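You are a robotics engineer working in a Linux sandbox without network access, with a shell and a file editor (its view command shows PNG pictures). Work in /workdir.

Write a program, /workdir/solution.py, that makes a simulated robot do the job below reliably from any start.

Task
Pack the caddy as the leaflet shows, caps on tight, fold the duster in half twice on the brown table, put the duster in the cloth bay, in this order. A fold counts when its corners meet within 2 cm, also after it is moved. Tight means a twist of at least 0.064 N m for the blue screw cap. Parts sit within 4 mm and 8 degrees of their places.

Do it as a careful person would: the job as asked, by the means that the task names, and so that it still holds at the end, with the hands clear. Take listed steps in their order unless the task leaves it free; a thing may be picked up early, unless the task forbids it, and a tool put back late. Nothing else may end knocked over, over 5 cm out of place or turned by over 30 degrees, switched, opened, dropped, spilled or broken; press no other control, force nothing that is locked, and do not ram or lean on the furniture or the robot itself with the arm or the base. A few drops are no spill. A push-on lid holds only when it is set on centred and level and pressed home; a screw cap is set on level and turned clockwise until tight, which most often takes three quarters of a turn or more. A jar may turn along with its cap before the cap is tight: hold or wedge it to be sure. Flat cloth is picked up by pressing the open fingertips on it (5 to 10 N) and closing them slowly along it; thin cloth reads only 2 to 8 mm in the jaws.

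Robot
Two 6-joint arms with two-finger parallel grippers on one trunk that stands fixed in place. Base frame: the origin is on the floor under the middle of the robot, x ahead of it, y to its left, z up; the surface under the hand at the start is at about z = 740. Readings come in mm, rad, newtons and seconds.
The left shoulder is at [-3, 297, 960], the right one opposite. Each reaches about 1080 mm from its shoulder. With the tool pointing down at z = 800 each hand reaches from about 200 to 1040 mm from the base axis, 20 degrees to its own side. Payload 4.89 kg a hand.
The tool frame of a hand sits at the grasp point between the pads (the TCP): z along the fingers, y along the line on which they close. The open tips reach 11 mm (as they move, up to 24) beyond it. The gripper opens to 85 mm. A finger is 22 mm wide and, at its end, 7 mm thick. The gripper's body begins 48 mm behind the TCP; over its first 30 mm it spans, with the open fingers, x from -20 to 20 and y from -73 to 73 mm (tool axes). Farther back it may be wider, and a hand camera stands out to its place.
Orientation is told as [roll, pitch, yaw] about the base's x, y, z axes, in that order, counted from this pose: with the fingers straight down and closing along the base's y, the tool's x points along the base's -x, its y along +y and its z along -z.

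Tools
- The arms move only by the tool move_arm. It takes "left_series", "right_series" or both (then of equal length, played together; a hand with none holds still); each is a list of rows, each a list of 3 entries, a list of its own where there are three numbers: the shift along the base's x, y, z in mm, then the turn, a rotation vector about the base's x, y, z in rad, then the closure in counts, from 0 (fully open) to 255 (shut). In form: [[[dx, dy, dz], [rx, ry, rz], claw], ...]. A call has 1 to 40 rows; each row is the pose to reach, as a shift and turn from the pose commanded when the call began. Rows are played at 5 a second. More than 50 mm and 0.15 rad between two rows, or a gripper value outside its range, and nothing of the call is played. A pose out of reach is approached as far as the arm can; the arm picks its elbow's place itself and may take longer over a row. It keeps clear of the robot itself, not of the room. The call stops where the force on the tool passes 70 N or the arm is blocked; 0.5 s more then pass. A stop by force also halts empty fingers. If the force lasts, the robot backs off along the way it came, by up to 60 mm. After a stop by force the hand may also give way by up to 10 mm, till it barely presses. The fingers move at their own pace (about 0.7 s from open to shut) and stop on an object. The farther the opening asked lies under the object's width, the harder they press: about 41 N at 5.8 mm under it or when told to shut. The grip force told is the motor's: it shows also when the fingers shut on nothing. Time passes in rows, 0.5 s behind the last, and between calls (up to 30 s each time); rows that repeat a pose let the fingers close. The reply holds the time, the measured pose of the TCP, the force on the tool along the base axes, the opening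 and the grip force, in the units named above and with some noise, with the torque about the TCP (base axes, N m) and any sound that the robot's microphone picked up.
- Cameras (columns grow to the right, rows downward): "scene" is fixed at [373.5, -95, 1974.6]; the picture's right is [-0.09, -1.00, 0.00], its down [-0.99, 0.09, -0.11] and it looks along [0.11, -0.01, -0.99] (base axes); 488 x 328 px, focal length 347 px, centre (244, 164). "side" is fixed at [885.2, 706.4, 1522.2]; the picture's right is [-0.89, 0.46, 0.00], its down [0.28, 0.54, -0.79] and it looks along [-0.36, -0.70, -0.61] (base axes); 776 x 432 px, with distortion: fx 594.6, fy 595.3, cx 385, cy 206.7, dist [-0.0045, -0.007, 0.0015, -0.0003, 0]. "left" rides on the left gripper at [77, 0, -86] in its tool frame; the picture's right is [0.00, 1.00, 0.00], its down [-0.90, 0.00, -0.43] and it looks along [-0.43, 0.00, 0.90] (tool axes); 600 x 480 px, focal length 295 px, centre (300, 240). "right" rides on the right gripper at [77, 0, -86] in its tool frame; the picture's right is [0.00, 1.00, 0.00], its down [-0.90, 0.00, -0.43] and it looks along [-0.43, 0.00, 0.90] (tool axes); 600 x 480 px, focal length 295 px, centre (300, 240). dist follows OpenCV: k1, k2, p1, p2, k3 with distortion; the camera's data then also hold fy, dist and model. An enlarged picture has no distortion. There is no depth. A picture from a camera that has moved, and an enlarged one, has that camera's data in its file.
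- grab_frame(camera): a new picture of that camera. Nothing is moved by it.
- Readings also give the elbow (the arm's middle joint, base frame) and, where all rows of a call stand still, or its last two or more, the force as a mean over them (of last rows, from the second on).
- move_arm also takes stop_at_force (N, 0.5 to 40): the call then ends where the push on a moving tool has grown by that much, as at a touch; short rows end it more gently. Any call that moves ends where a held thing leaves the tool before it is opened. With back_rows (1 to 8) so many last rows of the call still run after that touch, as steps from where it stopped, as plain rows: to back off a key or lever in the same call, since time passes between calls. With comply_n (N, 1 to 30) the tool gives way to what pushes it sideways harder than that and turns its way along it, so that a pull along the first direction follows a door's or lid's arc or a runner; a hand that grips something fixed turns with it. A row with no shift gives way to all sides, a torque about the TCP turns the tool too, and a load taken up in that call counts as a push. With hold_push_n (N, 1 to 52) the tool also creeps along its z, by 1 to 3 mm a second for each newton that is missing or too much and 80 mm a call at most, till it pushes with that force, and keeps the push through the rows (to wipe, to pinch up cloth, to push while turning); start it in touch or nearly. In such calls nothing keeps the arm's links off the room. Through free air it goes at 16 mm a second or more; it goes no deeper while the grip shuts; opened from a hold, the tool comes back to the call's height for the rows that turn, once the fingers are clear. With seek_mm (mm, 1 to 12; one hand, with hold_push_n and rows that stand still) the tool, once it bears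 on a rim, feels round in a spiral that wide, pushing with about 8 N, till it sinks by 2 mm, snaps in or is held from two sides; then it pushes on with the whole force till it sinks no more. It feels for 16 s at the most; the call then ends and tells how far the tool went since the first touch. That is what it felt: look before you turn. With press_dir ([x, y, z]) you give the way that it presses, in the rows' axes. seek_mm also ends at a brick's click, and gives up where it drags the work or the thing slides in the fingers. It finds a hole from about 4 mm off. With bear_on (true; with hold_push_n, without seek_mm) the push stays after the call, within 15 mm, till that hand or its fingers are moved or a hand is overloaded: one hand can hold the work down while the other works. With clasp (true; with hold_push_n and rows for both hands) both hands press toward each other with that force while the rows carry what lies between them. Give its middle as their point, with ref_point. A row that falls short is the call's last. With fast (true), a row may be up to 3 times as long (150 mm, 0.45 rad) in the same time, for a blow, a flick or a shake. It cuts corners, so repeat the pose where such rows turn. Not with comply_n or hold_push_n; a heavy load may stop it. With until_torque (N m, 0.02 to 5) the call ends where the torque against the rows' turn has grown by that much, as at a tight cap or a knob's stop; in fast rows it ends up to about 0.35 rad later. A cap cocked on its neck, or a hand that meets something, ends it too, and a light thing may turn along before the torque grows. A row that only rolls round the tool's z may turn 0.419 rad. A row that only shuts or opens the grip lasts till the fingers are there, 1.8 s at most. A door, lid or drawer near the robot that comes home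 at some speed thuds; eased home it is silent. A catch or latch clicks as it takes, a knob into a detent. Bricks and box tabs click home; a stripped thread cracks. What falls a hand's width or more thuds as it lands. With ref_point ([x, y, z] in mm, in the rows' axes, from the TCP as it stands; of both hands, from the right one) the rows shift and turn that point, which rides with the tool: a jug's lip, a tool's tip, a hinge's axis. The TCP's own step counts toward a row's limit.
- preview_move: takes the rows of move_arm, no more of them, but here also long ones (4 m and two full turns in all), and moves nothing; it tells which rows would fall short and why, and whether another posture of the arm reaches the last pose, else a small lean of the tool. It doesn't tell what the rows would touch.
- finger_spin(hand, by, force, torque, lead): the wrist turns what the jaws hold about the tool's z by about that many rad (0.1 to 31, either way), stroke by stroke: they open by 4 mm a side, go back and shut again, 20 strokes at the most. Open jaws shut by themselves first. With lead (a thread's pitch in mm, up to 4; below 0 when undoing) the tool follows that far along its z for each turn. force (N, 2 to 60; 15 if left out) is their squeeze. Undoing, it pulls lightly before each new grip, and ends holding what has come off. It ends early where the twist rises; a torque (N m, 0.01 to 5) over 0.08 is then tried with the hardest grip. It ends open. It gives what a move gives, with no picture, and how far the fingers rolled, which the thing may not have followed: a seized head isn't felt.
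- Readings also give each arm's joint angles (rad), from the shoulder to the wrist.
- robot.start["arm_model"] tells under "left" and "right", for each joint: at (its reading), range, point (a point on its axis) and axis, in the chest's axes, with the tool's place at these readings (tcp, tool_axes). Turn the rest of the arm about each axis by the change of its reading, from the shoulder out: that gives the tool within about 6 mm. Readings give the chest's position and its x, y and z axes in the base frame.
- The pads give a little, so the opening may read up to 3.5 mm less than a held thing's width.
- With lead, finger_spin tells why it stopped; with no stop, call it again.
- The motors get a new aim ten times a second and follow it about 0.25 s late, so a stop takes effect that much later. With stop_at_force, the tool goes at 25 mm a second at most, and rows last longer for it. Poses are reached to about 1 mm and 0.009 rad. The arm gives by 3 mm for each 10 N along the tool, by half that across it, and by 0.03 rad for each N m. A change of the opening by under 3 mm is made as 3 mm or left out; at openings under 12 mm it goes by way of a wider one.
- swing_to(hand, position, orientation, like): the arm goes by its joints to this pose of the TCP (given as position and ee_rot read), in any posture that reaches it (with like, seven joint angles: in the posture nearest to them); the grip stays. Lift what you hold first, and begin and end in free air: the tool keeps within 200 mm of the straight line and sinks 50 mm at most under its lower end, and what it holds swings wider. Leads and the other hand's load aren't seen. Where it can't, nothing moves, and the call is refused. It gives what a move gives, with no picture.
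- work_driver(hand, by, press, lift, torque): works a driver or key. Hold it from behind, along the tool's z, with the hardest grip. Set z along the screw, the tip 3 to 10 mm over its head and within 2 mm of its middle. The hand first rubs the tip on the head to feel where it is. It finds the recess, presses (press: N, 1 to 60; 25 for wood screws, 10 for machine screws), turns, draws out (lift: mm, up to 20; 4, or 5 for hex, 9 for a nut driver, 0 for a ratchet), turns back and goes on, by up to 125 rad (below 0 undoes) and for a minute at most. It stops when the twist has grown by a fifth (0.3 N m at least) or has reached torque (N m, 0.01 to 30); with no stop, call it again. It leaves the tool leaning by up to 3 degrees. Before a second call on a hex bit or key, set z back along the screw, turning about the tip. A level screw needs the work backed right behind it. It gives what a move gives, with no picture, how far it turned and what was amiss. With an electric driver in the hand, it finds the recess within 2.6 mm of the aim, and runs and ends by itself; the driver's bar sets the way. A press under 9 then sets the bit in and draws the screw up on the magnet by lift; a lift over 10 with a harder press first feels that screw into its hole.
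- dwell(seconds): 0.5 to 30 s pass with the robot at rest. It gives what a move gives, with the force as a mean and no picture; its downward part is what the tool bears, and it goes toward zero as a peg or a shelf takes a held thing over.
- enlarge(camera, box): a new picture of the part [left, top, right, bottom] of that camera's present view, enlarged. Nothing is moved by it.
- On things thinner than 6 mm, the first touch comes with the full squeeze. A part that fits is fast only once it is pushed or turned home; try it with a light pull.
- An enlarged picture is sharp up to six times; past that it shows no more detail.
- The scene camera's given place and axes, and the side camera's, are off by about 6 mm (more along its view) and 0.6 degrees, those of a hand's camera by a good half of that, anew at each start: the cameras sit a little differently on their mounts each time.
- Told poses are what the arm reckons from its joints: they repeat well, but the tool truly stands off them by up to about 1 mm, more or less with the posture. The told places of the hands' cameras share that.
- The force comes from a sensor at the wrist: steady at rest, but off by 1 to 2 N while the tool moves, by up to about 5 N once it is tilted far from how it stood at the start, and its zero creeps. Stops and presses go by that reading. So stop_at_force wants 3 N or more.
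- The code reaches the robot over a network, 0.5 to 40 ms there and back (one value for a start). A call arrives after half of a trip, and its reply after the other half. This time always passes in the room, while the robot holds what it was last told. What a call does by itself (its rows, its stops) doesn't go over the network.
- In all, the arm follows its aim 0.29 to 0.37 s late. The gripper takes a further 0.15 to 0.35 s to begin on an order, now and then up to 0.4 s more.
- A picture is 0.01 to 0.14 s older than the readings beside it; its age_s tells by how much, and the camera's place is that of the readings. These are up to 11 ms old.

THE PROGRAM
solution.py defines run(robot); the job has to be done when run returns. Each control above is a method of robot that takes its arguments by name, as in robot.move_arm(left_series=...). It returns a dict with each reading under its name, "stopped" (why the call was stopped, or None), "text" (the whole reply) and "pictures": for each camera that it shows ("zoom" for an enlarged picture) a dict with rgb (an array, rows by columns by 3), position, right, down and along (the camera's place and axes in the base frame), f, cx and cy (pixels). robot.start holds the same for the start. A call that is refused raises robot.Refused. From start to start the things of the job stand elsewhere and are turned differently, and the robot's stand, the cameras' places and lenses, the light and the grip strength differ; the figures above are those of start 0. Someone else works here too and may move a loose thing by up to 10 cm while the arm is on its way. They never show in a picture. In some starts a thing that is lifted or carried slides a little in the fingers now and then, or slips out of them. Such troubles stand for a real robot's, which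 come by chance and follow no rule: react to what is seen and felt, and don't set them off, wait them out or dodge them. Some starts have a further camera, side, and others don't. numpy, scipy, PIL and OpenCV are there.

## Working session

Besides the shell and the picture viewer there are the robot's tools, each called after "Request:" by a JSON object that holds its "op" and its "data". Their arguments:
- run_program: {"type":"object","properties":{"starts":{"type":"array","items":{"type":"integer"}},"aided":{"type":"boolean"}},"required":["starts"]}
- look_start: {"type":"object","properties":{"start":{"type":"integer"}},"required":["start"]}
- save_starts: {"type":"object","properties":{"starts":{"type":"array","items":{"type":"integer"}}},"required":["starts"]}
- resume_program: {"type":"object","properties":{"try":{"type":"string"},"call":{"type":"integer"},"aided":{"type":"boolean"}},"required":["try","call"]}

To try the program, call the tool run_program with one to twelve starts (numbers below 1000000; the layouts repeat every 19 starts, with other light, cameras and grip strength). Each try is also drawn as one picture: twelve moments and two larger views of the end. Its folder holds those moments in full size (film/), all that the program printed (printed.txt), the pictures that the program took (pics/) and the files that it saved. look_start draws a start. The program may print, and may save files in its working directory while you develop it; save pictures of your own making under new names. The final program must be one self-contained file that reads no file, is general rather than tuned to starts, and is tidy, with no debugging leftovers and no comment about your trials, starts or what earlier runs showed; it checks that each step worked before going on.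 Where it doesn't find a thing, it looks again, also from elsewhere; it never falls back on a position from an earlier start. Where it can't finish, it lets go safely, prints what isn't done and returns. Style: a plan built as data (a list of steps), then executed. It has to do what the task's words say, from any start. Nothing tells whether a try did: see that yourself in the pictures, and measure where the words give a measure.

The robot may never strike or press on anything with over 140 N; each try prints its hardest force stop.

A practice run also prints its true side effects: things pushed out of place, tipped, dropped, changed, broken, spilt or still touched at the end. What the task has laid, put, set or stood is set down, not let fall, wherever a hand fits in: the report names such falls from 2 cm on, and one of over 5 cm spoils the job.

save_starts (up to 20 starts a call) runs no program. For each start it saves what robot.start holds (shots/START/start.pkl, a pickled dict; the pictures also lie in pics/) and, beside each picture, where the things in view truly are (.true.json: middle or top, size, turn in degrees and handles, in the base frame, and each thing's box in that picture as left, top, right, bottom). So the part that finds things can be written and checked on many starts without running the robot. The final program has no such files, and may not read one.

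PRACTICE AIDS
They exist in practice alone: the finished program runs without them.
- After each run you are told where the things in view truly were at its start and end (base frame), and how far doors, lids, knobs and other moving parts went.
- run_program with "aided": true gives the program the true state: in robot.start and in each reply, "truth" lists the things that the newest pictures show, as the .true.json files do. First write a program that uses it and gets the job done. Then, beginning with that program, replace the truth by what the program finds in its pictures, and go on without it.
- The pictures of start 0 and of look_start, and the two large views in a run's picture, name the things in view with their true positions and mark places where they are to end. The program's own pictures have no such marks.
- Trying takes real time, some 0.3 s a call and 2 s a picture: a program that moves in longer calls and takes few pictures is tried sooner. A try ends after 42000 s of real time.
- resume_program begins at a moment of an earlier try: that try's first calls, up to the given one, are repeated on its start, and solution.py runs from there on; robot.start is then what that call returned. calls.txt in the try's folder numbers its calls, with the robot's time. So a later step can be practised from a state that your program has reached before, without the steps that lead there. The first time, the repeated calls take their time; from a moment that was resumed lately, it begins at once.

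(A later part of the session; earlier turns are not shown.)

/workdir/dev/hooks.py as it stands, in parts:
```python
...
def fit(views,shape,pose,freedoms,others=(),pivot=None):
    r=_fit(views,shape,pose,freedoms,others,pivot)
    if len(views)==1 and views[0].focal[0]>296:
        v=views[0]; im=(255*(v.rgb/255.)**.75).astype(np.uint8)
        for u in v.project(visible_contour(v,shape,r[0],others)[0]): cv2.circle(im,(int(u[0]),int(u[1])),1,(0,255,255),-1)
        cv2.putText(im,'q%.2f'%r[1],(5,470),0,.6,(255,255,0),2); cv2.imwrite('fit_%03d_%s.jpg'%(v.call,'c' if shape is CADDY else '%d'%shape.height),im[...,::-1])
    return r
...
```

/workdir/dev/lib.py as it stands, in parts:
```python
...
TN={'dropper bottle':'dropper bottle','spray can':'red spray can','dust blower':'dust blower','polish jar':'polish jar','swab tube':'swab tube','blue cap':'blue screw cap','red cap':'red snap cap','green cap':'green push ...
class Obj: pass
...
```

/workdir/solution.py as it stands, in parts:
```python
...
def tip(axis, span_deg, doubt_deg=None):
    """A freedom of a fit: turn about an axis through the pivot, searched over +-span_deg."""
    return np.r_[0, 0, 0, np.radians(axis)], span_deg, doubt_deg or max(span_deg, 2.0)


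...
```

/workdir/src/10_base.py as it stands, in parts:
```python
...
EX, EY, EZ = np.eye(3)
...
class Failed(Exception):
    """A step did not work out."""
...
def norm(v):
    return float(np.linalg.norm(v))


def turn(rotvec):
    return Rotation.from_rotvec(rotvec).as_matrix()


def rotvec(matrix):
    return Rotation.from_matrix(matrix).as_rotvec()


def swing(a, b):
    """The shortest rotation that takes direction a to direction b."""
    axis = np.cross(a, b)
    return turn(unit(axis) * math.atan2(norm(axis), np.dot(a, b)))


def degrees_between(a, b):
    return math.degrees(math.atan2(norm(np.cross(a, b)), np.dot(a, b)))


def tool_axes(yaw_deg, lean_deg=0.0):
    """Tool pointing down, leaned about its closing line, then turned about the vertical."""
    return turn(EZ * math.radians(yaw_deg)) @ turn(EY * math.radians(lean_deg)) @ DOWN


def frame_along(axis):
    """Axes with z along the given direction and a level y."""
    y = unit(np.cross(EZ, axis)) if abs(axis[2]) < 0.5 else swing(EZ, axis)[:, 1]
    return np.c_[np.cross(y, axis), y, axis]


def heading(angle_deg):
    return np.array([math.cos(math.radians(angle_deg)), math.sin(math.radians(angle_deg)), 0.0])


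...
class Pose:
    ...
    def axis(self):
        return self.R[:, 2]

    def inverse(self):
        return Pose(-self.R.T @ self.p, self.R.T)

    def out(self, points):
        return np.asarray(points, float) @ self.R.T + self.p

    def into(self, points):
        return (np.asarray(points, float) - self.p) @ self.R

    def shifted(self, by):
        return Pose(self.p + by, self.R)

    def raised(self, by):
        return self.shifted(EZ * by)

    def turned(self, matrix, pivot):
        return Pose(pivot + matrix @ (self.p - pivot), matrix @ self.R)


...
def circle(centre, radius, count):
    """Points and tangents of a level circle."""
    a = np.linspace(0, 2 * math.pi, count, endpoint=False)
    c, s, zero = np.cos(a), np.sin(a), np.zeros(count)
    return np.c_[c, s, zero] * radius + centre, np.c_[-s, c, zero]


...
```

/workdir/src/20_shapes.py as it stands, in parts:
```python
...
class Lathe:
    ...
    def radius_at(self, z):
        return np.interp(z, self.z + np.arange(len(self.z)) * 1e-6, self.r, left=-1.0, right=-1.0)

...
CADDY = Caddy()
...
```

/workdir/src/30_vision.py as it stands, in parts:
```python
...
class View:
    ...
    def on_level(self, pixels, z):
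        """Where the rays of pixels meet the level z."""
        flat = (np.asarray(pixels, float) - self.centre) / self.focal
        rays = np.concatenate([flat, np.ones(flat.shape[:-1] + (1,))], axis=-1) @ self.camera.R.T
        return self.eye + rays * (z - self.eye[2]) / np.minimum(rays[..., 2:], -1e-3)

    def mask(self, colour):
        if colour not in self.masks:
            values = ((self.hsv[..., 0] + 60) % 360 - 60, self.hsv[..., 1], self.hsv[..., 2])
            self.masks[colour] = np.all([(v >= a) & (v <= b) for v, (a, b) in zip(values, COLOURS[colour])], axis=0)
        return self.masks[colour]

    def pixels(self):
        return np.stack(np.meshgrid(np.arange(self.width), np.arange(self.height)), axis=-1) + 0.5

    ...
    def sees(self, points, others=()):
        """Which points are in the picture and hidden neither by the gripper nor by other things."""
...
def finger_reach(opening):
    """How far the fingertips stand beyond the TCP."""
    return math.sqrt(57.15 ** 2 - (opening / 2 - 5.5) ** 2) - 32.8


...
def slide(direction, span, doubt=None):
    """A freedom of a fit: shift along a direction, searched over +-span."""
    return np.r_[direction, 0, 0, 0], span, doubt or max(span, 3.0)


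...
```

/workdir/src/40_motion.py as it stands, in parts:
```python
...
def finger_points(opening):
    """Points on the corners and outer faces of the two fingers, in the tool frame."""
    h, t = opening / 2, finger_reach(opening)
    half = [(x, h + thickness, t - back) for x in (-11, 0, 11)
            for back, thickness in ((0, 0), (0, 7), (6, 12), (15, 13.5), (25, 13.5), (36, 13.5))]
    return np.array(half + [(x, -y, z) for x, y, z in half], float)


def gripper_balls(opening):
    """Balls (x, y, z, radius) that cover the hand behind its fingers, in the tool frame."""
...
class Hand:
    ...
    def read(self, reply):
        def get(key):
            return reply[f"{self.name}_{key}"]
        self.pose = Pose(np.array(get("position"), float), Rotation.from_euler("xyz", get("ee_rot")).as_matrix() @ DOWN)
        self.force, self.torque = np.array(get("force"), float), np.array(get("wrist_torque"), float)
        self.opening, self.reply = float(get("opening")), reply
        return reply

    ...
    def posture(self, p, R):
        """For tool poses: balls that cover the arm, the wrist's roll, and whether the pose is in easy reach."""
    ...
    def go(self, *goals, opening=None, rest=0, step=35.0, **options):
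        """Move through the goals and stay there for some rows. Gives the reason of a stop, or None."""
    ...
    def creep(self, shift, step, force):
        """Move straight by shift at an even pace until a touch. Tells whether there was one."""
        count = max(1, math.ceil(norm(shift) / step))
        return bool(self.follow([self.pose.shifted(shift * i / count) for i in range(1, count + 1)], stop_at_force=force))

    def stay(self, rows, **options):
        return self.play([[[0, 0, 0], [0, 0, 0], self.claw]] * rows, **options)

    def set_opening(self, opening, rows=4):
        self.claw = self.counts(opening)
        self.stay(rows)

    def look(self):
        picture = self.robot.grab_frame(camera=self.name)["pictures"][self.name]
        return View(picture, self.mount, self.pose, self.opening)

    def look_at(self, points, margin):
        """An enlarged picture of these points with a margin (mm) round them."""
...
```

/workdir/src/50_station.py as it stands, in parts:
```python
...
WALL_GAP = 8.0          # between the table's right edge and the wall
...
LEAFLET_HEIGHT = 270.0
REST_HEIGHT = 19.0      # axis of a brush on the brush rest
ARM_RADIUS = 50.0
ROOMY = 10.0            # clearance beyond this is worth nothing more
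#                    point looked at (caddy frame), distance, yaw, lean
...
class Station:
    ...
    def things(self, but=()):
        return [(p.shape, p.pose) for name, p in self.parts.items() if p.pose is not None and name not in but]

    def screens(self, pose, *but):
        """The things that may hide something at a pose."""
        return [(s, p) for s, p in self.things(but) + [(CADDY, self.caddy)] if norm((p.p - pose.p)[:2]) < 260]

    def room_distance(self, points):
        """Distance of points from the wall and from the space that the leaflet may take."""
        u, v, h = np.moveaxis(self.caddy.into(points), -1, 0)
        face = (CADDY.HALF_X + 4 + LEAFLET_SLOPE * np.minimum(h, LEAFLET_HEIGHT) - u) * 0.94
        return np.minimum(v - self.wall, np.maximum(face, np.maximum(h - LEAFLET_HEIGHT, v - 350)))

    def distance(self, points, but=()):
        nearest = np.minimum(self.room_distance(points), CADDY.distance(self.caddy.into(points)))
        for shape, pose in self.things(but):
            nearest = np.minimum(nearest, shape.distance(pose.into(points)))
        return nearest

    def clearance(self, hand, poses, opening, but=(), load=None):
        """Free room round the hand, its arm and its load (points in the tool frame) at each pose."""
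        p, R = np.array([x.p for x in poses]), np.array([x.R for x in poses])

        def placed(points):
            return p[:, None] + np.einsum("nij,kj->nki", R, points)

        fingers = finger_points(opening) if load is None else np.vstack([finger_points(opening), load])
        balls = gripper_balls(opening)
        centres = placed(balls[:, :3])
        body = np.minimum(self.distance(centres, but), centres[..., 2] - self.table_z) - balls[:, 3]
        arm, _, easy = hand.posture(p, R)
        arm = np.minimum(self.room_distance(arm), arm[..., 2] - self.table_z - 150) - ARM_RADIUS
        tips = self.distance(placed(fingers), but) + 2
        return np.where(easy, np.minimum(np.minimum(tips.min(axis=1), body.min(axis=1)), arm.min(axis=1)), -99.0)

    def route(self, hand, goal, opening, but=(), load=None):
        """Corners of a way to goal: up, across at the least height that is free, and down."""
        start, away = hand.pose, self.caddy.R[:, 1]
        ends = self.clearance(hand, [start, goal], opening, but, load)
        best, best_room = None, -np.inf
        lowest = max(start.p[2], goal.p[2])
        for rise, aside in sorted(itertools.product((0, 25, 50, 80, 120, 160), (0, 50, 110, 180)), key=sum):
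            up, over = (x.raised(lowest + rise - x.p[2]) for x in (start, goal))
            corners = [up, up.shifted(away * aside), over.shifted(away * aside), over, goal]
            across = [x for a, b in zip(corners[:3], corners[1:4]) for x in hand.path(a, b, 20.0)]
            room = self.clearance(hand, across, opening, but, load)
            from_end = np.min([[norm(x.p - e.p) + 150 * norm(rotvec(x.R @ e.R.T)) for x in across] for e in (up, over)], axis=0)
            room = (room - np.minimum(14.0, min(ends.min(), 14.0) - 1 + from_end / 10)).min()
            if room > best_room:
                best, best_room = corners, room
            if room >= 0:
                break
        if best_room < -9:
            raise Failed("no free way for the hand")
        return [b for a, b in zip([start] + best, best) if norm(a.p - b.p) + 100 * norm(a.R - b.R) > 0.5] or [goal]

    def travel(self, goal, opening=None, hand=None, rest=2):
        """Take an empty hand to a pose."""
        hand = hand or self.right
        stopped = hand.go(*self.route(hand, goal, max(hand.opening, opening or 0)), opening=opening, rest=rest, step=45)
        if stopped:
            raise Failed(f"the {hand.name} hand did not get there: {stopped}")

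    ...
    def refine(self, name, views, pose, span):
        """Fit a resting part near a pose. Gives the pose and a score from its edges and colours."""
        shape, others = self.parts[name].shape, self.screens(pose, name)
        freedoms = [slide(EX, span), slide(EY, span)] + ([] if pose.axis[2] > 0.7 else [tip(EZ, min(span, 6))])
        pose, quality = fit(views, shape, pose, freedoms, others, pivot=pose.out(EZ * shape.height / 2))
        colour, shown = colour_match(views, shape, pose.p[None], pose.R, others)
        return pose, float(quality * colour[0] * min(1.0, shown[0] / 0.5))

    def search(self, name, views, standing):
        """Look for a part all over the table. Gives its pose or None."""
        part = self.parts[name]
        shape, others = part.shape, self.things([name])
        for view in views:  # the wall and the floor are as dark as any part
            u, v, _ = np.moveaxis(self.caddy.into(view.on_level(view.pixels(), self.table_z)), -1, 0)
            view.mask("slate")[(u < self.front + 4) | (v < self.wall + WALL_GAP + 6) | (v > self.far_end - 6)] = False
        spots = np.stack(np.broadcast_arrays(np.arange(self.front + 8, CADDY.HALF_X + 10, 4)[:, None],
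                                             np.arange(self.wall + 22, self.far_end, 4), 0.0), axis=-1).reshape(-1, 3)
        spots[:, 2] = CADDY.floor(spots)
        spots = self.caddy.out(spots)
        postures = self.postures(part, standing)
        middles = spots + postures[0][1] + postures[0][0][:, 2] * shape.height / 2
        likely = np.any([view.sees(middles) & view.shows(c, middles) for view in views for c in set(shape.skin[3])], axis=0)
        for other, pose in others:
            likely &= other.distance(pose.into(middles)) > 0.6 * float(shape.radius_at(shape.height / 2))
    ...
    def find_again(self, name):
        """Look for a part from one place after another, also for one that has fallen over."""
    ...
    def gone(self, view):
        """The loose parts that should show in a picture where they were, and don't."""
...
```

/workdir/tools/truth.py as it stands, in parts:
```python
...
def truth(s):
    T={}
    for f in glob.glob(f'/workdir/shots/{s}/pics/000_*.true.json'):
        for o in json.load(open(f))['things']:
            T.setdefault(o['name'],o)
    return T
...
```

```bash
cd /workdir; python - <<'E'
s=open('src/50_station.py').read()
s=s.replace('''        for view in views:  # the wall and the floor are as dark as any part
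            u, v, _ = np.moveaxis(self.caddy.into(view.on_level(view.pixels(), self.table_z)), -1, 0)
            view.mask("slate")[(u < self.front + 4) | (v < self.wall + WALL_GAP + 6) | (v > self.far_end - 6)] = False
''','''        for view in views if "slate" in shape.colours else ():  # wall, floor and gripper are as dark as the part
            points = view.on_level(view.pixels(), self.table_z)
            view.mask("slate")[~(self.on_table(points, 5) & view.sees(points))] = False
''')
s=s.replace('''    def room_distance(self''','''    def on_table(self, points, margin):
        u, v, _ = np.moveaxis(self.caddy.into(points), -1, 0)
        return (u > self.front + margin) & (v > self.wall + WALL_GAP + margin) & (v < self.far_end - margin)

    def room_distance(self''')
open('src/50_station.py','w').write(s)
E
cat > src/60_packing.py <<'E'


# ------------------------------------------------------------------------------------- packing

class Lost(Failed):
    """The part is no longer in the jaws."""


LEANS = (0, 10, -10, 20, -20, 29, -29, 37, -37, 45, -45)  # of the tool from a part's axis, in degrees
MOST_LEAN = 50.0      # of the tool from the vertical
DEEPEST_BITE = 18.0   # from the fingertips to where the pads bear
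RELEASE_GAP = 7.0     # the jaws open this much wider than the part to let go
TRIES = 4


def spun(pose, step_deg):
    """A round part's pose, turned about its own axis in steps."""
    return [Pose(pose.p, pose.R @ turn(EZ * math.radians(a))) for a in range(0, 360, step_deg)]


def lean_of(tool):
    return degrees_between(tool.axis, -EZ)


class Packer(Station):
    """Takes the parts with the right hand and puts them where they belong."""

    def __init__(self, robot):
        super().__init__(robot)
        self.held = None     # name of the part in the jaws
        self.hold = None     # its pose in the tool frame
        self.as_seen = None  # its pose in the tool frame as fitted to a picture; squeezing changes its looks
        self.origin = None   # where it was taken from

    # ---- choosing a grip

    def grip(self, part, lean, at):
        """The tool's pose in the part's frame, with the pads as far over the part as the floor allows."""
        def bite(depth, angle):
            return (depth - 11 * abs(math.sin(math.radians(angle)))) / max(math.cos(math.radians(angle)), 0.01)

        deep = min(DEEPEST_BITE, bite(at - part.toe, lean)) if abs(lean) < 90 else DEEPEST_BITE
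        if part.pose.axis[2] < 0.7:
            height = self.caddy.into(part.pose.p)
            deep = min(deep, bite(min(13.0, height[2] - CADDY.floor(height) - 1.5), 90 - abs(lean)))
        R = tool_axes(0, lean)
        return Pose(EZ * at - R[:, 2] * (finger_reach(part.width) - deep), R) if deep > 2 else None

    def room_above(self, tools, opening, but):
        """The least clearance on the way straight down to each tool pose."""
        rises = (0, 20, 45, 80)
        room = self.clearance(self.right, [tool.raised(r) for tool in tools for r in rises], opening, but)
        return np.where([lean_of(tool) < MOST_LEAN for tool in tools], room.reshape(-1, len(rises)).min(axis=1), -99.0)

    def placement(self, name, hold, goal, near=None):
        """The best tool pose that brings a part, held so, to its goal, and the clearance there."""
        tools = [pose @ hold.inverse() for pose in spun(goal, 10 if goal.axis[2] > 0.7 else 180)]
        room = self.room_above(tools, self.parts[name].width + RELEASE_GAP, [name])
        roll = self.right.posture(np.array([t.p for t in tools]), np.array([t.R for t in tools]))[1]
        away = [norm(rotvec(t.R @ near.R.T)) if near else 0.0 for t in tools]
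        i = np.argmax(np.minimum(room, ROOMY) + 0.02 * np.minimum(room, 40) - 0.6 * np.array(away) - 0.4 * np.abs(roll))
        return tools[i], room[i]

    def choose_grip(self, name, goal, leans, at):
        """The tool pose and opening for taking a part so that it can be put at its goal, or None."""
        part, best, best_score = self.parts[name], None, -np.inf
        for lean in leans:
            grip = self.grip(part, lean, at)
            if grip is None:
                continue
            balls = gripper_balls(part.width)
            if (part.shape.distance(grip.out(balls[:, :3])) - balls[:, 3]).min() < 2.5:
                continue
            target, room_there = self.placement(name, grip.inverse(), goal)
            poses = spun(part.pose, 10 if part.pose.axis[2] > 0.7 else 180)
            for gap in (20, 13, 8) if room_there > 0 else ():
                opening = min(85.0, part.width + gap)
                room = np.minimum(self.room_above([pose @ grip for pose in poses], opening, [name]), room_there)
                away = np.array([norm(rotvec((pose @ grip).R @ target.R.T)) for pose in poses])
                score = np.minimum(room, ROOMY) + 0.02 * np.minimum(room, 40) + 0.2 * gap - 0.06 * abs(lean) - 0.4 * away
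                i = np.argmax(np.where(room > 0, score, -np.inf))
                if room[i] > 0 and score[i] > best_score:
                    best, best_score = (poses[i], grip, opening), score[i]
        return best

    # ---- taking and carrying

    def notice_moves(self):
        """Look whether the loose parts are still in their places; find those that are not. Tells whether any moved."""
        names = self.gone(self.right.look())
        for name in names:
            self.parts[name].pose = None
        for name in names:
            self.find_again(name)
        return bool(names)

    def take(self, name, goal, leans=LEANS, at=None):
        """Grip a part so that it can be put at goal. Tells whether there was such a grip."""
        hand, part = self.right, self.parts[name]
        for _ in range(TRIES):
            if part.pose is None:
                self.find_again(name)
            choice = self.choose_grip(name, goal, leans, at or part.grip_at)
            if choice is None:
                return False
            part.pose, grip, opening = choice
            tool = part.pose @ grip
            rise = part.pose.out(part.shape.rings)[:, 2].max() + 18 - tool.out(finger_points(opening))[:, 2].min()
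            self.travel(tool.raised(rise), opening, rest=3)
            if self.notice_moves():
                continue
            pose, score = self.refine(name, [hand.look_at(part.pose.out(part.shape.rings), 14)], part.pose, 8)
            shift, part.pose = norm(pose.p - part.pose.p), pose if score > 0.3 else None
            if part.pose is None or shift > 6:
                continue
            tool = pose @ grip
            hand.go(tool.raised(rise - 8), step=12)
            if hand.creep(tool.p - hand.pose.p, 5.0, 5) or hand.go(tool, rest=1):
                hand.go(tool.raised(rise))
                continue
            hand.set_opening(part.width - part.squeeze, 5)
            if not -part.give < hand.opening - part.width < 2.5:
                hand.set_opening(opening)
                hand.go(tool.raised(rise))
                continue
            hold = hand.pose.inverse() @ pose
            self.held, self.origin, self.hold, part.pose = name, pose, hold.shifted(-EY * hold.p[1]), None
            self.as_seen = self.fit_held(self.look_at_held(), self.hold, 2)[0]
            return True
        raise Failed(f"the {name} could not be gripped")

    def look_at_held(self, *more):
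        points = (self.right.pose @ self.hold).out(self.parts[self.held].shape.rings)
        return self.right.look_at(np.vstack([points, *more]), 10)

    def fit_held(self, view, hold, span):
        """The held part's pose in the tool frame as a picture shows it, and the quality of the fit."""
        tool, part = self.right.pose, self.parts[self.held]
        pose, across = tool @ hold, tool.R[:, 1]
        freedoms = [slide(pose.axis, span, 6), slide(np.cross(across, pose.axis), span / 2, 3), tip(across, span, 5),
                    slide(across, 0, 1)]
        pose, quality = fit([view], part.shape, pose, freedoms, self.screens(pose), pose.out(EZ * part.grip_at))
        return tool.inverse() @ pose, quality

    def check_hold(self, stopped=None):
        hand, part = self.right, self.parts[self.held]
        if hand.opening < part.width - part.squeeze + 0.8:
            raise Lost(f"the {self.held} slipped out of the jaws")
        if stopped:
            raise Failed(f"the hand was stopped with the {self.held}: {stopped}")

    def carry(self, goal):
        """Bring the held part to a pose."""
        hand, part = self.right, self.parts[self.held]
        tool, room = self.placement(self.held, self.hold, goal, near=hand.pose)
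        if room < -3:
            raise Failed(f"there is no room for the hand with the {self.held}")
        load = self.hold.out(part.shape.rings)
        lowest = (hand.pose.out(load)[:, 2].min(), tool.out(load)[:, 2].min())
        corners = self.route(hand, tool, hand.opening, load=load, least_rise=max(0.0, self.table_z + 45 - max(lowest)))
        self.check_hold(hand.go(*corners, rest=3))

    def move_held(self, pose, **options):
        """Take the held part straight to a pose near by, whatever its spin there."""
        now = self.right.pose @ self.hold
        goal = Pose(pose.p, swing(now.axis, pose.axis) @ now.R)
        self.check_hold(self.right.go(goal @ self.hold.inverse(), **options))

    def look_again_at_hold(self, view):
        """Follow a part that has slid in the fingers."""
        seen, quality = self.fit_held(view, self.as_seen, 10)
        if quality > 0.35:
            self.hold, self.as_seen = seen @ self.as_seen.inverse() @ self.hold, seen

    def above(self, goal):
        """How far the held part's foot is above a goal."""
        return float((self.right.pose @ self.hold).p[2] - goal.p[2])

    def let_go(self, pose):
        """Open the jaws, with the part resting at pose, and rise clear of it."""
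        hand, part = self.right, self.parts[self.held]
        part.pose, self.held = pose, None
        hand.set_opening(part.width + RELEASE_GAP, 5)
        top = pose.out(part.shape.rings)[:, 2].max()
        hand.go(hand.pose.raised(top + 18 - hand.pose.out(finger_points(hand.opening))[:, 2].min()), rest=2, step=25)

    def set_down(self, goal):
        """Put the held part down on whatever is under it."""
        self.carry(goal.raised(20))
        self.look_again_at_hold(self.look_at_held())
        self.move_held(goal.raised(5), step=10)
        self.right.creep(-12 * EZ, 1.0, 3)
        self.let_go(goal)

    def take_for(self, name, goal):
        """Grip a part for a goal, first turning it round if it lies the wrong way for the hand."""
        if self.take(name, goal):
            return
        part = self.parts[name]
        middle = 0.5 * part.shape.height if part.stands else REST_MIDDLE
        reversed_pose = part.pose.turned(turn(math.pi * EZ), part.pose.out(EZ * middle))
        if part.pose.axis[2] < 0.7 and self.take(name, reversed_pose, (90, 80, -90, -80), middle):
            self.set_down(reversed_pose)
            if self.take(name, goal):
                return
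        raise Failed(f"the hand cannot get at the {name}")

    # ---- the steps

    def seat_pose(self, seat):
        x, y, _, _, floor = CADDY.SEATS[seat]
        return self.caddy @ Pose(np.array([x, y, floor]))

    def refit_caddy(self, view):
        """Measure the caddy anew, in the same picture as the held part."""
        others = self.things() + [(self.parts[self.held].shape, self.right.pose @ self.hold)]
        pose, quality = fit([view], CADDY, self.caddy, [slide(EX, 5), slide(EY, 5), tip(EZ, 0, 0.3)], others,
                            (self.right.pose @ self.hold).p)
        if quality > 0.5:
            self.caddy = pose

    def lower_into(self, goal, free_above):
        """Lower the held part into its seat, feeling for the opening if it meets the rim. Tells whether it is down."""
        hand = self.right
        self.move_held(goal.raised(free_above + 4), step=6, rest=1)
        hand.creep(-EZ * (self.above(goal) + 6), 2.0, 4)
        if self.above(goal) > 2.5:
            hand.stay(5, hold_push_n=12, seek_mm=4, press_dir=(-EZ).tolist())
        self.check_hold()
        return self.above(goal) < 2.5

    def seat(self, name, seat):
        """Stand a part in its pocket or socket."""
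        hand, part = self.right, self.parts[name]
        depth = CADDY.SEATS[seat][3] - CADDY.SEATS[seat][4]
        self.take_for(name, self.seat_pose(seat))
        for _ in range(TRIES):
            self.carry(self.seat_pose(seat).raised(depth + 16))
            view = self.look_at_held(circle(self.seat_pose(seat).p + EZ * depth, 45, 8)[0])
            self.look_again_at_hold(view)
            self.refit_caddy(view)
            if self.lower_into(self.seat_pose(seat), depth):
                self.let_go(self.seat_pose(seat))
                self.confirm(name)
                return
            hand.go(hand.pose.raised(depth + 16 - self.above(self.seat_pose(seat))), step=12)
        raise Failed(f"the {name} does not go into its place")

    def confirm(self, name):
        """Check in a picture that a part sits where it was put."""
        part = self.parts[name]
        view = self.right.look_at(part.pose.out(part.shape.rings), 14)
        freedoms = [slide(EX, 2, 1), slide(EY, 2, 1), slide(EZ, 8)]
        pose, quality = fit([view], part.shape, part.pose, freedoms, self.screens(part.pose, name))
        if quality < 0.35 or norm(pose.p - part.pose.p) > 3.5:
            raise Failed(f"the {name} does not sit right")
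        part.packed = True

    def bring_cap(self, name, onto, height):
        """Set a cap on its container, centred and level. Gives the pose that it has when it is home."""
        hand, body = self.right, self.parts[onto]
        self.take_for(name, body.pose.raised(height))
        clear = body.shape.height - height
        self.carry(body.pose.raised(height + clear + 12))
        view = self.look_at_held(body.pose.out(body.shape.rings))
        self.look_again_at_hold(view)
        others = self.screens(body.pose, onto) + [(self.parts[name].shape, hand.pose @ self.hold)]
        pose, quality = fit([view], body.shape, body.pose, [slide(EX, 4), slide(EY, 4)], others)
        if quality > 0.4:
            body.pose = pose
        goal = body.pose.raised(height)
        self.move_held(goal.raised(clear + 3), step=6, rest=1)
        hand.creep(-EZ * (self.above(goal) + 6), 1.5, 4)
        self.check_hold()
        return goal

    def push_cap(self, name, onto, height):
        goal = self.bring_cap(name, onto, height)
        for force in (10, 20, 30, 45):
            self.right.stay(6, hold_push_n=force, press_dir=(-EZ).tolist())
        self.let_go(goal)
        self.confirm(name)

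    def screw_cap(self, name, onto, height):
        goal = self.bring_cap(name, onto, height)
        hand = self.right
        for _ in range(3):
            reply = hand.read(self.robot.finger_spin(hand="right", by=6.0, force=25, torque=0.12, lead=2.5))
        self.let_go(goal)
        self.confirm(name)
E
python - <<'E'
s=open('/workdir/src/50_station.py').read()
s=s.replace("def route(self, hand, goal, opening, but=(), load=None):","def route(self, hand, goal, opening, but=(), load=None, least_rise=0.0):")
s=s.replace("lowest = max(start.p[2], goal.p[2])\n","lowest = max(start.p[2], goal.p[2]) + least_rise\n")
s=s.replace("REST_HEIGHT = 19.0      # axis of a brush on the brush rest\n","REST_HEIGHT = 19.0      # axis of a brush on the brush rest\nREST_MIDDLE = 55.0      # from a brush's end to the middle between the rest's two cradles\n")
open('/workdir/src/50_station.py','w').write(s)
E
cat > dev/t6.py <<'E'
exec(open('/workdir/dev/lib.py').read())
def true_station(s):
    r=Obj(); r.start=pickle.load(open(f'/workdir/shots/{s}/start.pkl','rb')); st=Packer(r); T=truth(s)
    st.caddy=Pose(np.array(T['cloth bay']['top'])-[0,77,6]); st.wall=-255; st.front=-312
    for n,p in st.parts.items():
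        t=T.get(TN[n])
        if t is None: continue
        c=np.array(t['centre'],float)
        if p.stands: p.pose=Pose(np.r_[c[:2],740.])
        else:
            a=heading(t['yaw']); a=a*(-1 if a[1]>0 else 1)
            if abs(a[1])<.5: a=np.cross(EZ,a); a=a*(-1 if a[1]>0 else 1)
            p.pose=Pose(c-a*70,frame_along(a))
    return st
SE=[('swab tube','far right'),('polish jar','middle right'),('dust blower','middle left'),('spray can','near right'),('dropper bottle','near left'),('green cap',('swab tube',66)),('red cap',('spray can',84)),('blue cap',('dropper bottle',74)),('black brush','right socket'),('blue brush','left socket')]
if __name__=='__main__':
  for s in range(19):
    st=true_station(s); out=[]; t=time.time()
    for n,w in SE:
        p=st.parts[n]; goal=st.seat_pose(w) if isinstance(w,str) else st.parts[w[0]].pose.raised(w[1])
        def show(ch,goal):
            po,g,op=ch; tool=po@g; tg,room=st.placement(n,g.inverse(),goal,tool)
            return '%d/%d,%d'%(round(degrees_between(g.axis,-EZ))*(1 if g.axis[0]<=0 else -1),st.room_above([tool],op,[n])[0],room)
        if p.pose is None: out.append('?'); p.pose=goal; continue
        ch=st.choose_grip(n,goal,LEANS if n!='blue cap' else (0,),p.grip_at); pre=''
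        if ch is None and not p.stands:
            rev=p.pose.turned(turn(math.pi*EZ),p.pose.out(EZ*55)); c2=st.choose_grip(n,rev,(90,80,-90,-80),55)
            pre='R'+('-' if c2 is None else show(c2,rev))+'>'; p.pose=rev; ch=st.choose_grip(n,goal,LEANS,p.grip_at)
        out.append(pre+('NONE' if ch is None else show(ch,goal))); p.pose=goal
    print(s,' '.join(out),'%.0fs'%(time.time()-t))
E
python dev/t6.py
```

```text
0 45/18,10 20/16,7 29/18,11 20/25,11 0/24,10 20/10,8 20/42,9 0/42,8 R90/6,7>-45/6,11 R90/41,41>-45/6,11 3s
1 45/18,10 20/14,7 -29/10,11 20/23,10 0/11,10 20/14,8 20/42,9 0/42,8 R90/6,7>45/3,11 R90/41,41>-45/3,11 3s
2 45/10,10 20/14,7 29/20,11 -20/23,15 0/32,10 20/8,8 20/42,9 0/42,8 R->45/4,11 R->NONE 3s
3 45/21,10 20/14,7 29/16,11 20/30,15 0/11,10 20/12,8 20/42,9 0/10,8 R90/6,7>NONE R90/36,36>NONE 3s
4 45/21,10 20/15,7 29/17,11 20/22,11 0/54,10 20/39,8 20/18,9 0/42,8 R90/6,7>-45/4,11 R90/17,17>-45/4,11 3s
5 45/11,10 20/12,7 -29/14,11 10/35,9 0/27,10 20/23,8 -10/44,9 0/42,8 R90/6,7>-45/0,11 R90/44,43>-45/1,10 4s
6 45/12,10 20/12,7 29/12,11 20/18,15 0/24,10 20/17,8 20/42,9 0/42,8 R90/6,7>-45/0,11 R90/29,29>-45/1,11 4s
7 45/13,10 -20/17,7 29/33,11 -20/81,15 0/31,10 20/9,8 20/42,9 0/13,8 R90/7,7>-45/6,11 R->-45/7,11 4s
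8 45/12,10 20/11,7 -29/11,11 20/24,15 0/23,10 20/14,8 20/42,9 0/41,8 R90/6,7>-45/4,11 R90/30,30>-45/4,11 4s
9 45/22,10 20/13,7 29/16,11 20/26,15 0/46,10 NONE 20/42,9 0/28,8 R90/6,7>NONE R90/44,43>NONE 4s
10 -45/0,6 10/29,7 29/12,11 -10/20,16 0/21,10 10/20,8 10/44,9 0/18,8 R90/6,7>NONE R90/25,43>NONE 4s
11 45/19,10 20/20,7 -29/11,11 20/22,11 0/55,10 NONE 20/27,9 0/42,8 R90/5,6>45/2,11 R90/38,38>-45/3,11 3s
12 45/0,5 10/15,7 29/20,11 -10/42,15 0/21,10 -10/41,8 -20/14,9 0/42,8 R90/6,7>NONE R90/44,43>NONE 4s
13 45/12,10 20/17,7 29/13,11 20/29,11 0/10,10 20/24,8 20/42,9 0/42,8 R90/6,6>NONE R90/32,32>NONE 3s
14 45/18,10 20/14,7 29/18,11 -20/31,11 0/17,10 20/13,8 20/36,9 0/42,8 R90/6,7>-45/4,11 R90/25,25>-45/4,11 4s
15 45/13,10 20/13,7 -29/19,11 20/25,15 0/38,10 20/27,8 20/42,9 0/10,8 R->-45/1,11 R-90/2,2>-45/2,11 4s
16 45/16,10 10/9,7 -29/12,11 -10/27,12 0/27,10 20/11,8 10/44,9 0/42,8 R90/6,7>-45/2,11 R->-45/2,10 4s
17 45/1,9 10/10,7 29/16,11 10/23,10 0/24,10 -20/15,8 10/44,9 0/42,8 R90/5,6>NONE R90/44,43>NONE 4s
18 45/14,10 -20/22,7 29/24,11 20/29,11 0/29,10 20/39,8 20/42,9 0/42,8 R90/6,7>-45/6,11 R90/44,43>-45/7,11 3s
```

```bash
cd /workdir; cat > dev/t7.py <<'E'
exec(open('/workdir/dev/t6.py').read().split("if __name__")[0])
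def terms(st,tool,opening,but):
    hand=st.right; b=gripper_balls(opening); c=tool.out(b[:,:3]); body=np.minimum(st.distance(c,but),c[:,2]-st.table_z)-b[:,3]
    arm,roll,easy=hand.posture(tool.p[None],tool.R[None]); a=st.room_distance(arm[0])-ARM_RADIUS
    return 'tips %.0f body %.0f(%d) arm %.0f(%d) armz %.0f roll %.1f easy %d'%(st.distance(tool.out(finger_points(opening)),but).min()+2,body.min(),body.argmin(),a.min(),a.argmin(),arm[0][:,2].min()-st.table_z-200,roll[0],easy[0])
for s in (0,9):
    st=true_station(s); n='swab tube'; p=st.parts[n]; goal=st.seat_pose('far right')
    for lean in (10,20,-20,29,-29,37,45,-45):
        g=st.grip(p,lean,p.grip_at); t,r=st.placement(n,g.inverse(),goal); print(s,lean,'%.0f'%r,t.axis,terms(st,t,39,[n]))
for s in (3,9,10):
    st=true_station(s); n='black brush'
    for m in st.parts:
        if 'brush' not in m: st.parts[m].pose=None
    p=st.parts[n]; p.pose=p.pose.turned(turn(math.pi*EZ),p.pose.out(EZ*55))
    for lean in (45,-45):
        g=st.grip(p,lean,68)
        for po in spun(p.pose,180):
            t=po@g
            if t.axis[2]<0: print(s,lean,t.p,t.axis,terms(st,t,22,[n]))
E
python dev/t7.py
```

```text
0 10 -13 [-0.   -0.17 -0.98] tips 13 body 20(12) arm -13(7) armz 93 roll -1.8 easy 1
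0 20 12 [-0.06 -0.34 -0.94] tips 12 body 12(12) arm 20(7) armz 86 roll -1.6 easy 1
0 -20 12 [ 0.17 -0.3  -0.94] tips 12 body 17(19) arm 13(7) armz 63 roll 0.8 easy 1
0 29 12 [-0.   -0.48 -0.87] tips 12 body 15(16) arm 50(7) armz 63 roll -1.7 easy 1
0 -29 12 [ 0.31 -0.37 -0.87] tips 12 body 13(19) arm 28(7) armz 31 roll 0.6 easy 1
0 37 12 [-0.  -0.6 -0.8] tips 12 body 13(16) arm 75(7) armz 45 roll -1.7 easy 1
0 45 10 [-0.   -0.71 -0.71] tips 12 body 10(12) arm 87(0) armz 23 roll -1.6 easy 1
0 -45 9 [-0.   -0.71 -0.71] tips 12 body 9(38) arm 87(0) armz 23 roll 1.5 easy 1
9 10 -7 [-0.   -0.17 -0.98] tips 13 body 20(12) arm -7(7) armz 93 roll -1.9 easy 1
9 20 12 [-0.06 -0.34 -0.94] tips 12 body 12(12) arm 26(7) armz 84 roll -1.6 easy 1
9 -20 12 [ 0.22 -0.26 -0.94] tips 12 body 17(19) arm 13(7) armz 58 roll 0.6 easy 1
9 29 12 [-0.   -0.48 -0.87] tips 12 body 15(16) arm 57(7) armz 60 roll -1.8 easy 1
9 -29 12 [ 0.31 -0.37 -0.87] tips 12 body 13(19) arm 35(7) armz 29 roll 0.6 easy 1
9 37 12 [-0.  -0.6 -0.8] tips 12 body 13(16) arm 81(7) armz 40 roll -1.8 easy 1
9 45 10 [-0.   -0.71 -0.71] tips 12 body 10(12) arm 86(0) armz 17 roll -1.7 easy 1
9 -45 9 [-0.   -0.71 -0.71] tips 12 body 9(38) arm 86(0) armz 17 roll 1.4 easy 1
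3 45 [ 522.   -469.02  770.98] [ 0.   -0.71 -0.71] tips 7 body 7(2) arm 171(7) armz -1 roll 1.5 easy 1
3 -45 [ 522.   -469.02  770.98] [-0.   -0.71 -0.71] tips 7 body 7(1) arm 171(7) armz -1 roll -1.6 easy 1
9 45 [ 519.21 -452.12  770.98] [ 0.05 -0.71 -0.71] tips 7 body 7(2) arm 184(7) armz -4 roll 1.5 easy 1
9 -45 [ 519.21 -452.12  770.98] [ 0.05 -0.71 -0.71] tips 7 body 7(1) arm 184(7) armz -4 roll -1.7 easy 1
10 45 [ 395.99 -577.04  770.98] [-0.16 -0.69 -0.71] tips 7 body 7(2) arm 147(7) armz -9 roll 1.4 easy 1
10 -45 [ 395.99 -577.04  770.98] [-0.16 -0.69 -0.71] tips 7 body 7(1) arm 147(7) armz -9 roll -1.7 easy 1
```

```bash
cd /workdir; python - <<'E'
s=open('src/50_station.py').read()
s=s.replace("arm = np.minimum(self.room_distance(arm), arm[..., 2] - self.table_z - 150) - ARM_RADIUS","arm = np.minimum(self.distance(arm, but), arm[..., 2] - self.table_z - 80) - ARM_RADIUS")
open('src/50_station.py','w').write(s)
s=open('src/60_packing.py').read()
i=s.index('    def grip(self'); j=s.index('    def room_above')
s=s[:i]+'''    def grip(self, part, lean, at, bite, poses):
        """The tool's pose in the part's frame, and how long a line the pads touch.

        The pads bear on the part at height `at`, at most `bite` from their tips: less, where the
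        fingers would touch the floor with the part at one of the poses.
        """
        sine, cosine = abs(math.sin(math.radians(lean))), math.cos(math.radians(lean))
        for pose in poses:
            if pose.axis[2] > 0.7:
                bite = min(bite, (at - part.toe - PAD_HALF_WIDTH * sine) / max(cosine, 0.01))
            else:
                local = self.caddy.into(pose.out(EZ * at))
                depth = min(13.0, local[2] - CADDY.floor(local) - 1.8)
                bite = min(bite, (depth - PAD_HALF_WIDTH * abs(cosine)) / max(sine, 0.01))
        along = np.arange(-30.0, 30.0)
        touch = ((np.abs(along * sine) < PAD_HALF_WIDTH) & (bite + along * cosine > 0)
                 & (part.shape.radius_at(at + along) > part.width / 2 - 1))
        R = tool_axes(0, lean)
        return Pose(EZ * at - R[:, 2] * (finger_reach(part.width) - bite), R), float(touch.sum())

'''+s[j:]
i=s.index('    def choose_grip(self'); j=s.index('    # ---- taking')
s=s[:i]+'''    def choose_grip(self, name, start, goal, leans):
        """How to take a part from start so that it can be put at goal: (score, its pose, grip, opening), or None."""
        part, options = self.parts[name], []
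        at = part.grip_at if max(start.axis[2], goal.axis[2]) > 0.7 else min(part.shape.height / 2, REST_MIDDLE)
        balls = gripper_balls(part.width)
        for lean, bite in itertools.product(leans, BITES):
            grip, touch = self.grip(part, lean, at, bite, (start, goal))
            poses = [pose for pose in spins(start) if lean_of(pose @ grip) < MOST_LEAN]
            if not poses or touch < 7 or (part.shape.distance(grip.out(balls[:, :3])) - balls[:, 3]).min() < 2.5:
                continue
            target, room_there = self.placement(name, grip.inverse(), goal)
            away = np.array([norm(rotvec((pose @ grip).R @ target.R.T)) for pose in poses])
            for gap in (20, 13, 8) if room_there > 0 else ():
                opening = min(85.0, part.width + gap)
                room = np.minimum(self.room_above([pose @ grip for pose in poses], opening, [name]), room_there)
                score = (np.minimum(room, ROOMY) + 0.02 * np.minimum(room, 40) + 0.2 * gap + 0.15 * min(touch, 25)
                         - 0.04 * (lean_of(target) + lean_of(poses[0] @ grip)) - 0.4 * away)
                options += [(score[i], poses[i], grip, opening) for i in np.flatnonzero(room > 0)]
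        return max(options, key=lambda option: option[0], default=None)

    def choose_stopover(self, name, goal, leans):
        """A pose lying in the empty cloth bay from which a part can be taken to its goal, or None."""
        part, options = self.parts[name], []
        for angle in range(0, 360, 45):
            axis = self.caddy.R @ heading(angle)
            foot = self.caddy.out(CADDY.BAY) + EZ * part.width / 2 - axis * (part.shape.height / 2 + 12)
            stopover = Pose(foot, frame_along(axis))
            onward = self.choose_grip(name, stopover, goal, leans)
            there = onward and self.choose_grip(name, part.pose, stopover, CROSS_LEANS)
            if there:
                options.append((onward[0] + there[0], stopover))
        return max(options, key=lambda option: option[0], default=(0, None))[1]

'''+s[j:]
s=s.replace('''DEEPEST_BITE = 18.0   # from the fingertips to where the pads bear
''','''BITES = (18.0, 9.0)   # from the fingertips to where the pads bear
PAD_HALF_WIDTH = 11.0
''')
s=s.replace('''MOST_LEAN =''','''CROSS_LEANS = tuple(side * (90 + lean) for side in (1, -1) for lean in (0, 15, -15, 30, -30, 45))
MOST_LEAN =''',1)
s=s.replace('''def spun(pose, step_deg):
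    """A round part's pose, turned about its own axis in steps."""
    return [Pose(pose.p, pose.R @ turn(EZ * math.radians(a))) for a in range(0, 360, step_deg)]''','''def spins(pose):
    """A round part's pose, turned about its own axis in all the ways that keep its y level."""
    return [Pose(pose.p, pose.R @ turn(EZ * math.radians(a))) for a in range(0, 360, 10 if pose.axis[2] > 0.7 else 180)]''')
s=s.replace("spun(goal, 10 if goal.axis[2] > 0.7 else 180)","spins(goal)")
s=s.replace('''    def take(self, name, goal, leans=LEANS, at=None):''','''    def take(self, name, goal, leans):''')
s=s.replace('''            choice = self.choose_grip(name, goal, leans, at or part.grip_at)
            if choice is None:
                return False
            part.pose, grip, opening = choice''','''            choice = self.choose_grip(name, part.pose, goal, leans)
            if choice is None:
                return False
            _, part.pose, grip, opening = choice''')
i=s.index('    def take_for('); j=s.index('    # ---- the steps')
s=s[:i]+'''    def take_for(self, name, goal, leans=LEANS):
        """Grip a part for a goal, first laying it down another way round if the hand cannot get at it as it is."""
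        if self.take(name, goal, leans):
            return
        stopover = self.choose_stopover(name, goal, leans)
        if stopover is not None and self.take(name, stopover, CROSS_LEANS):
            self.set_down(stopover)
            if self.take(name, goal, leans):
                return
        raise Failed(f"the hand cannot get at the {name}")

'''+s[j:]
s=s.replace("def bring_cap(self, name, onto, height):","def bring_cap(self, name, onto, height, leans):").replace("self.take_for(name, body.pose.raised(height))","self.take_for(name, body.pose.raised(height), leans)")
s=s.replace('''        goal = self.bring_cap(name, onto, height)
        for force''','''        goal = self.bring_cap(name, onto, height, LEANS)
        for force''').replace('''        goal = self.bring_cap(name, onto, height)
        hand''','''        goal = self.bring_cap(name, onto, height, (0,))
        hand''')
open('src/60_packing.py','w').write(s)
s=open('dev/t6.py').read()
s=s.replace("po,g,op=ch;","_,po,g,op=ch;").replace("st.choose_grip(n,goal,LEANS if n!='blue cap' else (0,),p.grip_at)","st.choose_grip(n,p.pose,goal,LEANS if n!='blue cap' else (0,))")
s=s.replace("rev=p.pose.turned(turn(math.pi*EZ),p.pose.out(EZ*55)); c2=st.choose_grip(n,rev,(90,80,-90,-80),55)","rev=st.choose_stopover(n,goal,LEANS); c2=rev and st.choose_grip(n,p.pose,rev,CROSS_LEANS)")
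s=s.replace("show(c2,rev))+'>'; p.pose=rev; ch=st.choose_grip(n,goal,LEANS,p.grip_at)","show(c2,rev)+'h%d'%np.degrees(math.atan2(rev.axis[1],rev.axis[0])))+'>'; p.pose=rev; ch=rev and st.choose_grip(n,rev,goal,LEANS)")
open('dev/t6.py','w').write(s)
E
python dev/t6.py
```

```text
0 29/17,18 20/18,10 20/25,13 -20/18,15 0/31,12 20/10,8 20/44,9 0/42,8 R90/5,3h-135>-45/4,18 R90/41,3h-135>-45/4,18 15s
1 29/16,18 20/16,10 -20/14,15 20/26,12 0/11,12 20/14,8 -20/44,9 0/42,8 R90/5,3h-135>-45/4,18 R90/41,3h-135>-45/4,18 14s
2 -29/12,19 20/16,10 20/26,13 -20/27,18 0/36,12 20/8,8 20/44,9 0/42,8 R90/5,3h-135>-45/4,18 R->NONE 14s
3 -20/10,20 20/16,10 20/22,13 20/38,16 0/11,12 20/12,8 20/44,9 0/10,8 R90/5,3h-135>-45/4,18 R90/36,3h-135>-45/4,18 14s
4 29/18,18 20/16,10 20/18,13 -20/32,16 0/54,12 20/39,8 20/19,9 0/42,8 R90/5,3h-135>-45/4,18 R90/17,3h-135>-45/4,18 14s
5 20/20,20 20/14,10 -20/14,13 10/45,11 0/30,12 20/23,8 10/34,10 0/42,8 R90/5,3h-135>-45/4,18 R90/51,3h-135>-45/4,18 15s
6 20/18,20 20/14,10 20/14,13 20/22,16 0/28,12 20/17,8 20/44,9 0/42,8 R90/5,3h-135>-45/4,18 R90/29,3h-135>-45/4,18 14s
7 -29/11,19 -20/18,10 20/40,13 -20/90,18 0/35,12 20/9,8 20/44,9 0/13,8 R90/5,3h-135>-45/4,18 R135/38,3h-45>-45/4,15 15s
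8 -29/11,19 20/11,10 20/13,15 20/29,16 0/27,12 20/14,8 20/44,9 0/41,8 R90/5,3h-135>-45/4,18 R90/30,3h-135>-45/4,18 15s
9 -20/10,20 20/14,10 20/22,13 20/30,16 0/48,12 -37/2,8 20/44,9 0/28,8 R90/5,3h-135>-45/4,18 R90/46,3h-135>-45/4,18 14s
10 -29/15,19 -10/13,11 20/14,13 -10/22,21 0/25,12 10/20,8 10/47,10 0/18,8 R90/5,3h-135>-45/4,18 R90/25,3h-135>-45/4,18 16s
11 29/26,18 20/20,10 20/10,15 -20/33,16 0/55,12 NONE 20/28,9 0/42,8 R90/4,3h-135>-45/4,18 R90/38,3h-135>-45/4,18 15s
12 -29/15,19 -10/19,11 -20/27,13 -10/45,16 0/27,12 -10/41,8 -20/15,9 0/42,8 R90/5,3h-135>-45/4,18 R90/51,3h-135>-45/4,18 16s
13 29/17,18 20/18,10 -20/12,15 -20/18,15 0/12,12 20/24,8 20/44,9 0/42,8 R90/5,3h-135>-45/4,18 R90/32,3h-135>-45/4,18 15s
14 29/23,18 20/16,10 20/23,13 -20/34,15 0/21,12 20/13,8 20/43,9 0/42,8 R90/5,3h-135>-45/4,18 R90/25,3h-135>-45/4,18 15s
15 29/21,18 20/15,10 20/13,13 20/28,16 0/41,12 20/27,8 20/44,9 0/10,8 R105/2,3h-135>-45/4,18 R105/46,3h-135>-45/4,18 15s
16 20/29,20 20/15,10 20/10,15 -10/34,13 0/32,12 20/11,8 10/47,10 0/42,8 R90/5,3h-135>-45/4,18 R75/43,3h-135>-45/4,18 16s
17 -29/11,19 -10/14,9 20/20,13 10/29,12 0/25,12 -20/15,8 10/47,10 0/42,8 R90/4,3h-135>-45/4,18 R90/51,3h-135>-45/4,18 15s
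18 -29/11,14 -20/22,10 20/32,13 -20/39,15 0/35,12 20/39,8 20/44,9 0/42,8 R90/5,3h-135>-45/4,18 R90/46,3h-135>-45/4,18 15s
```

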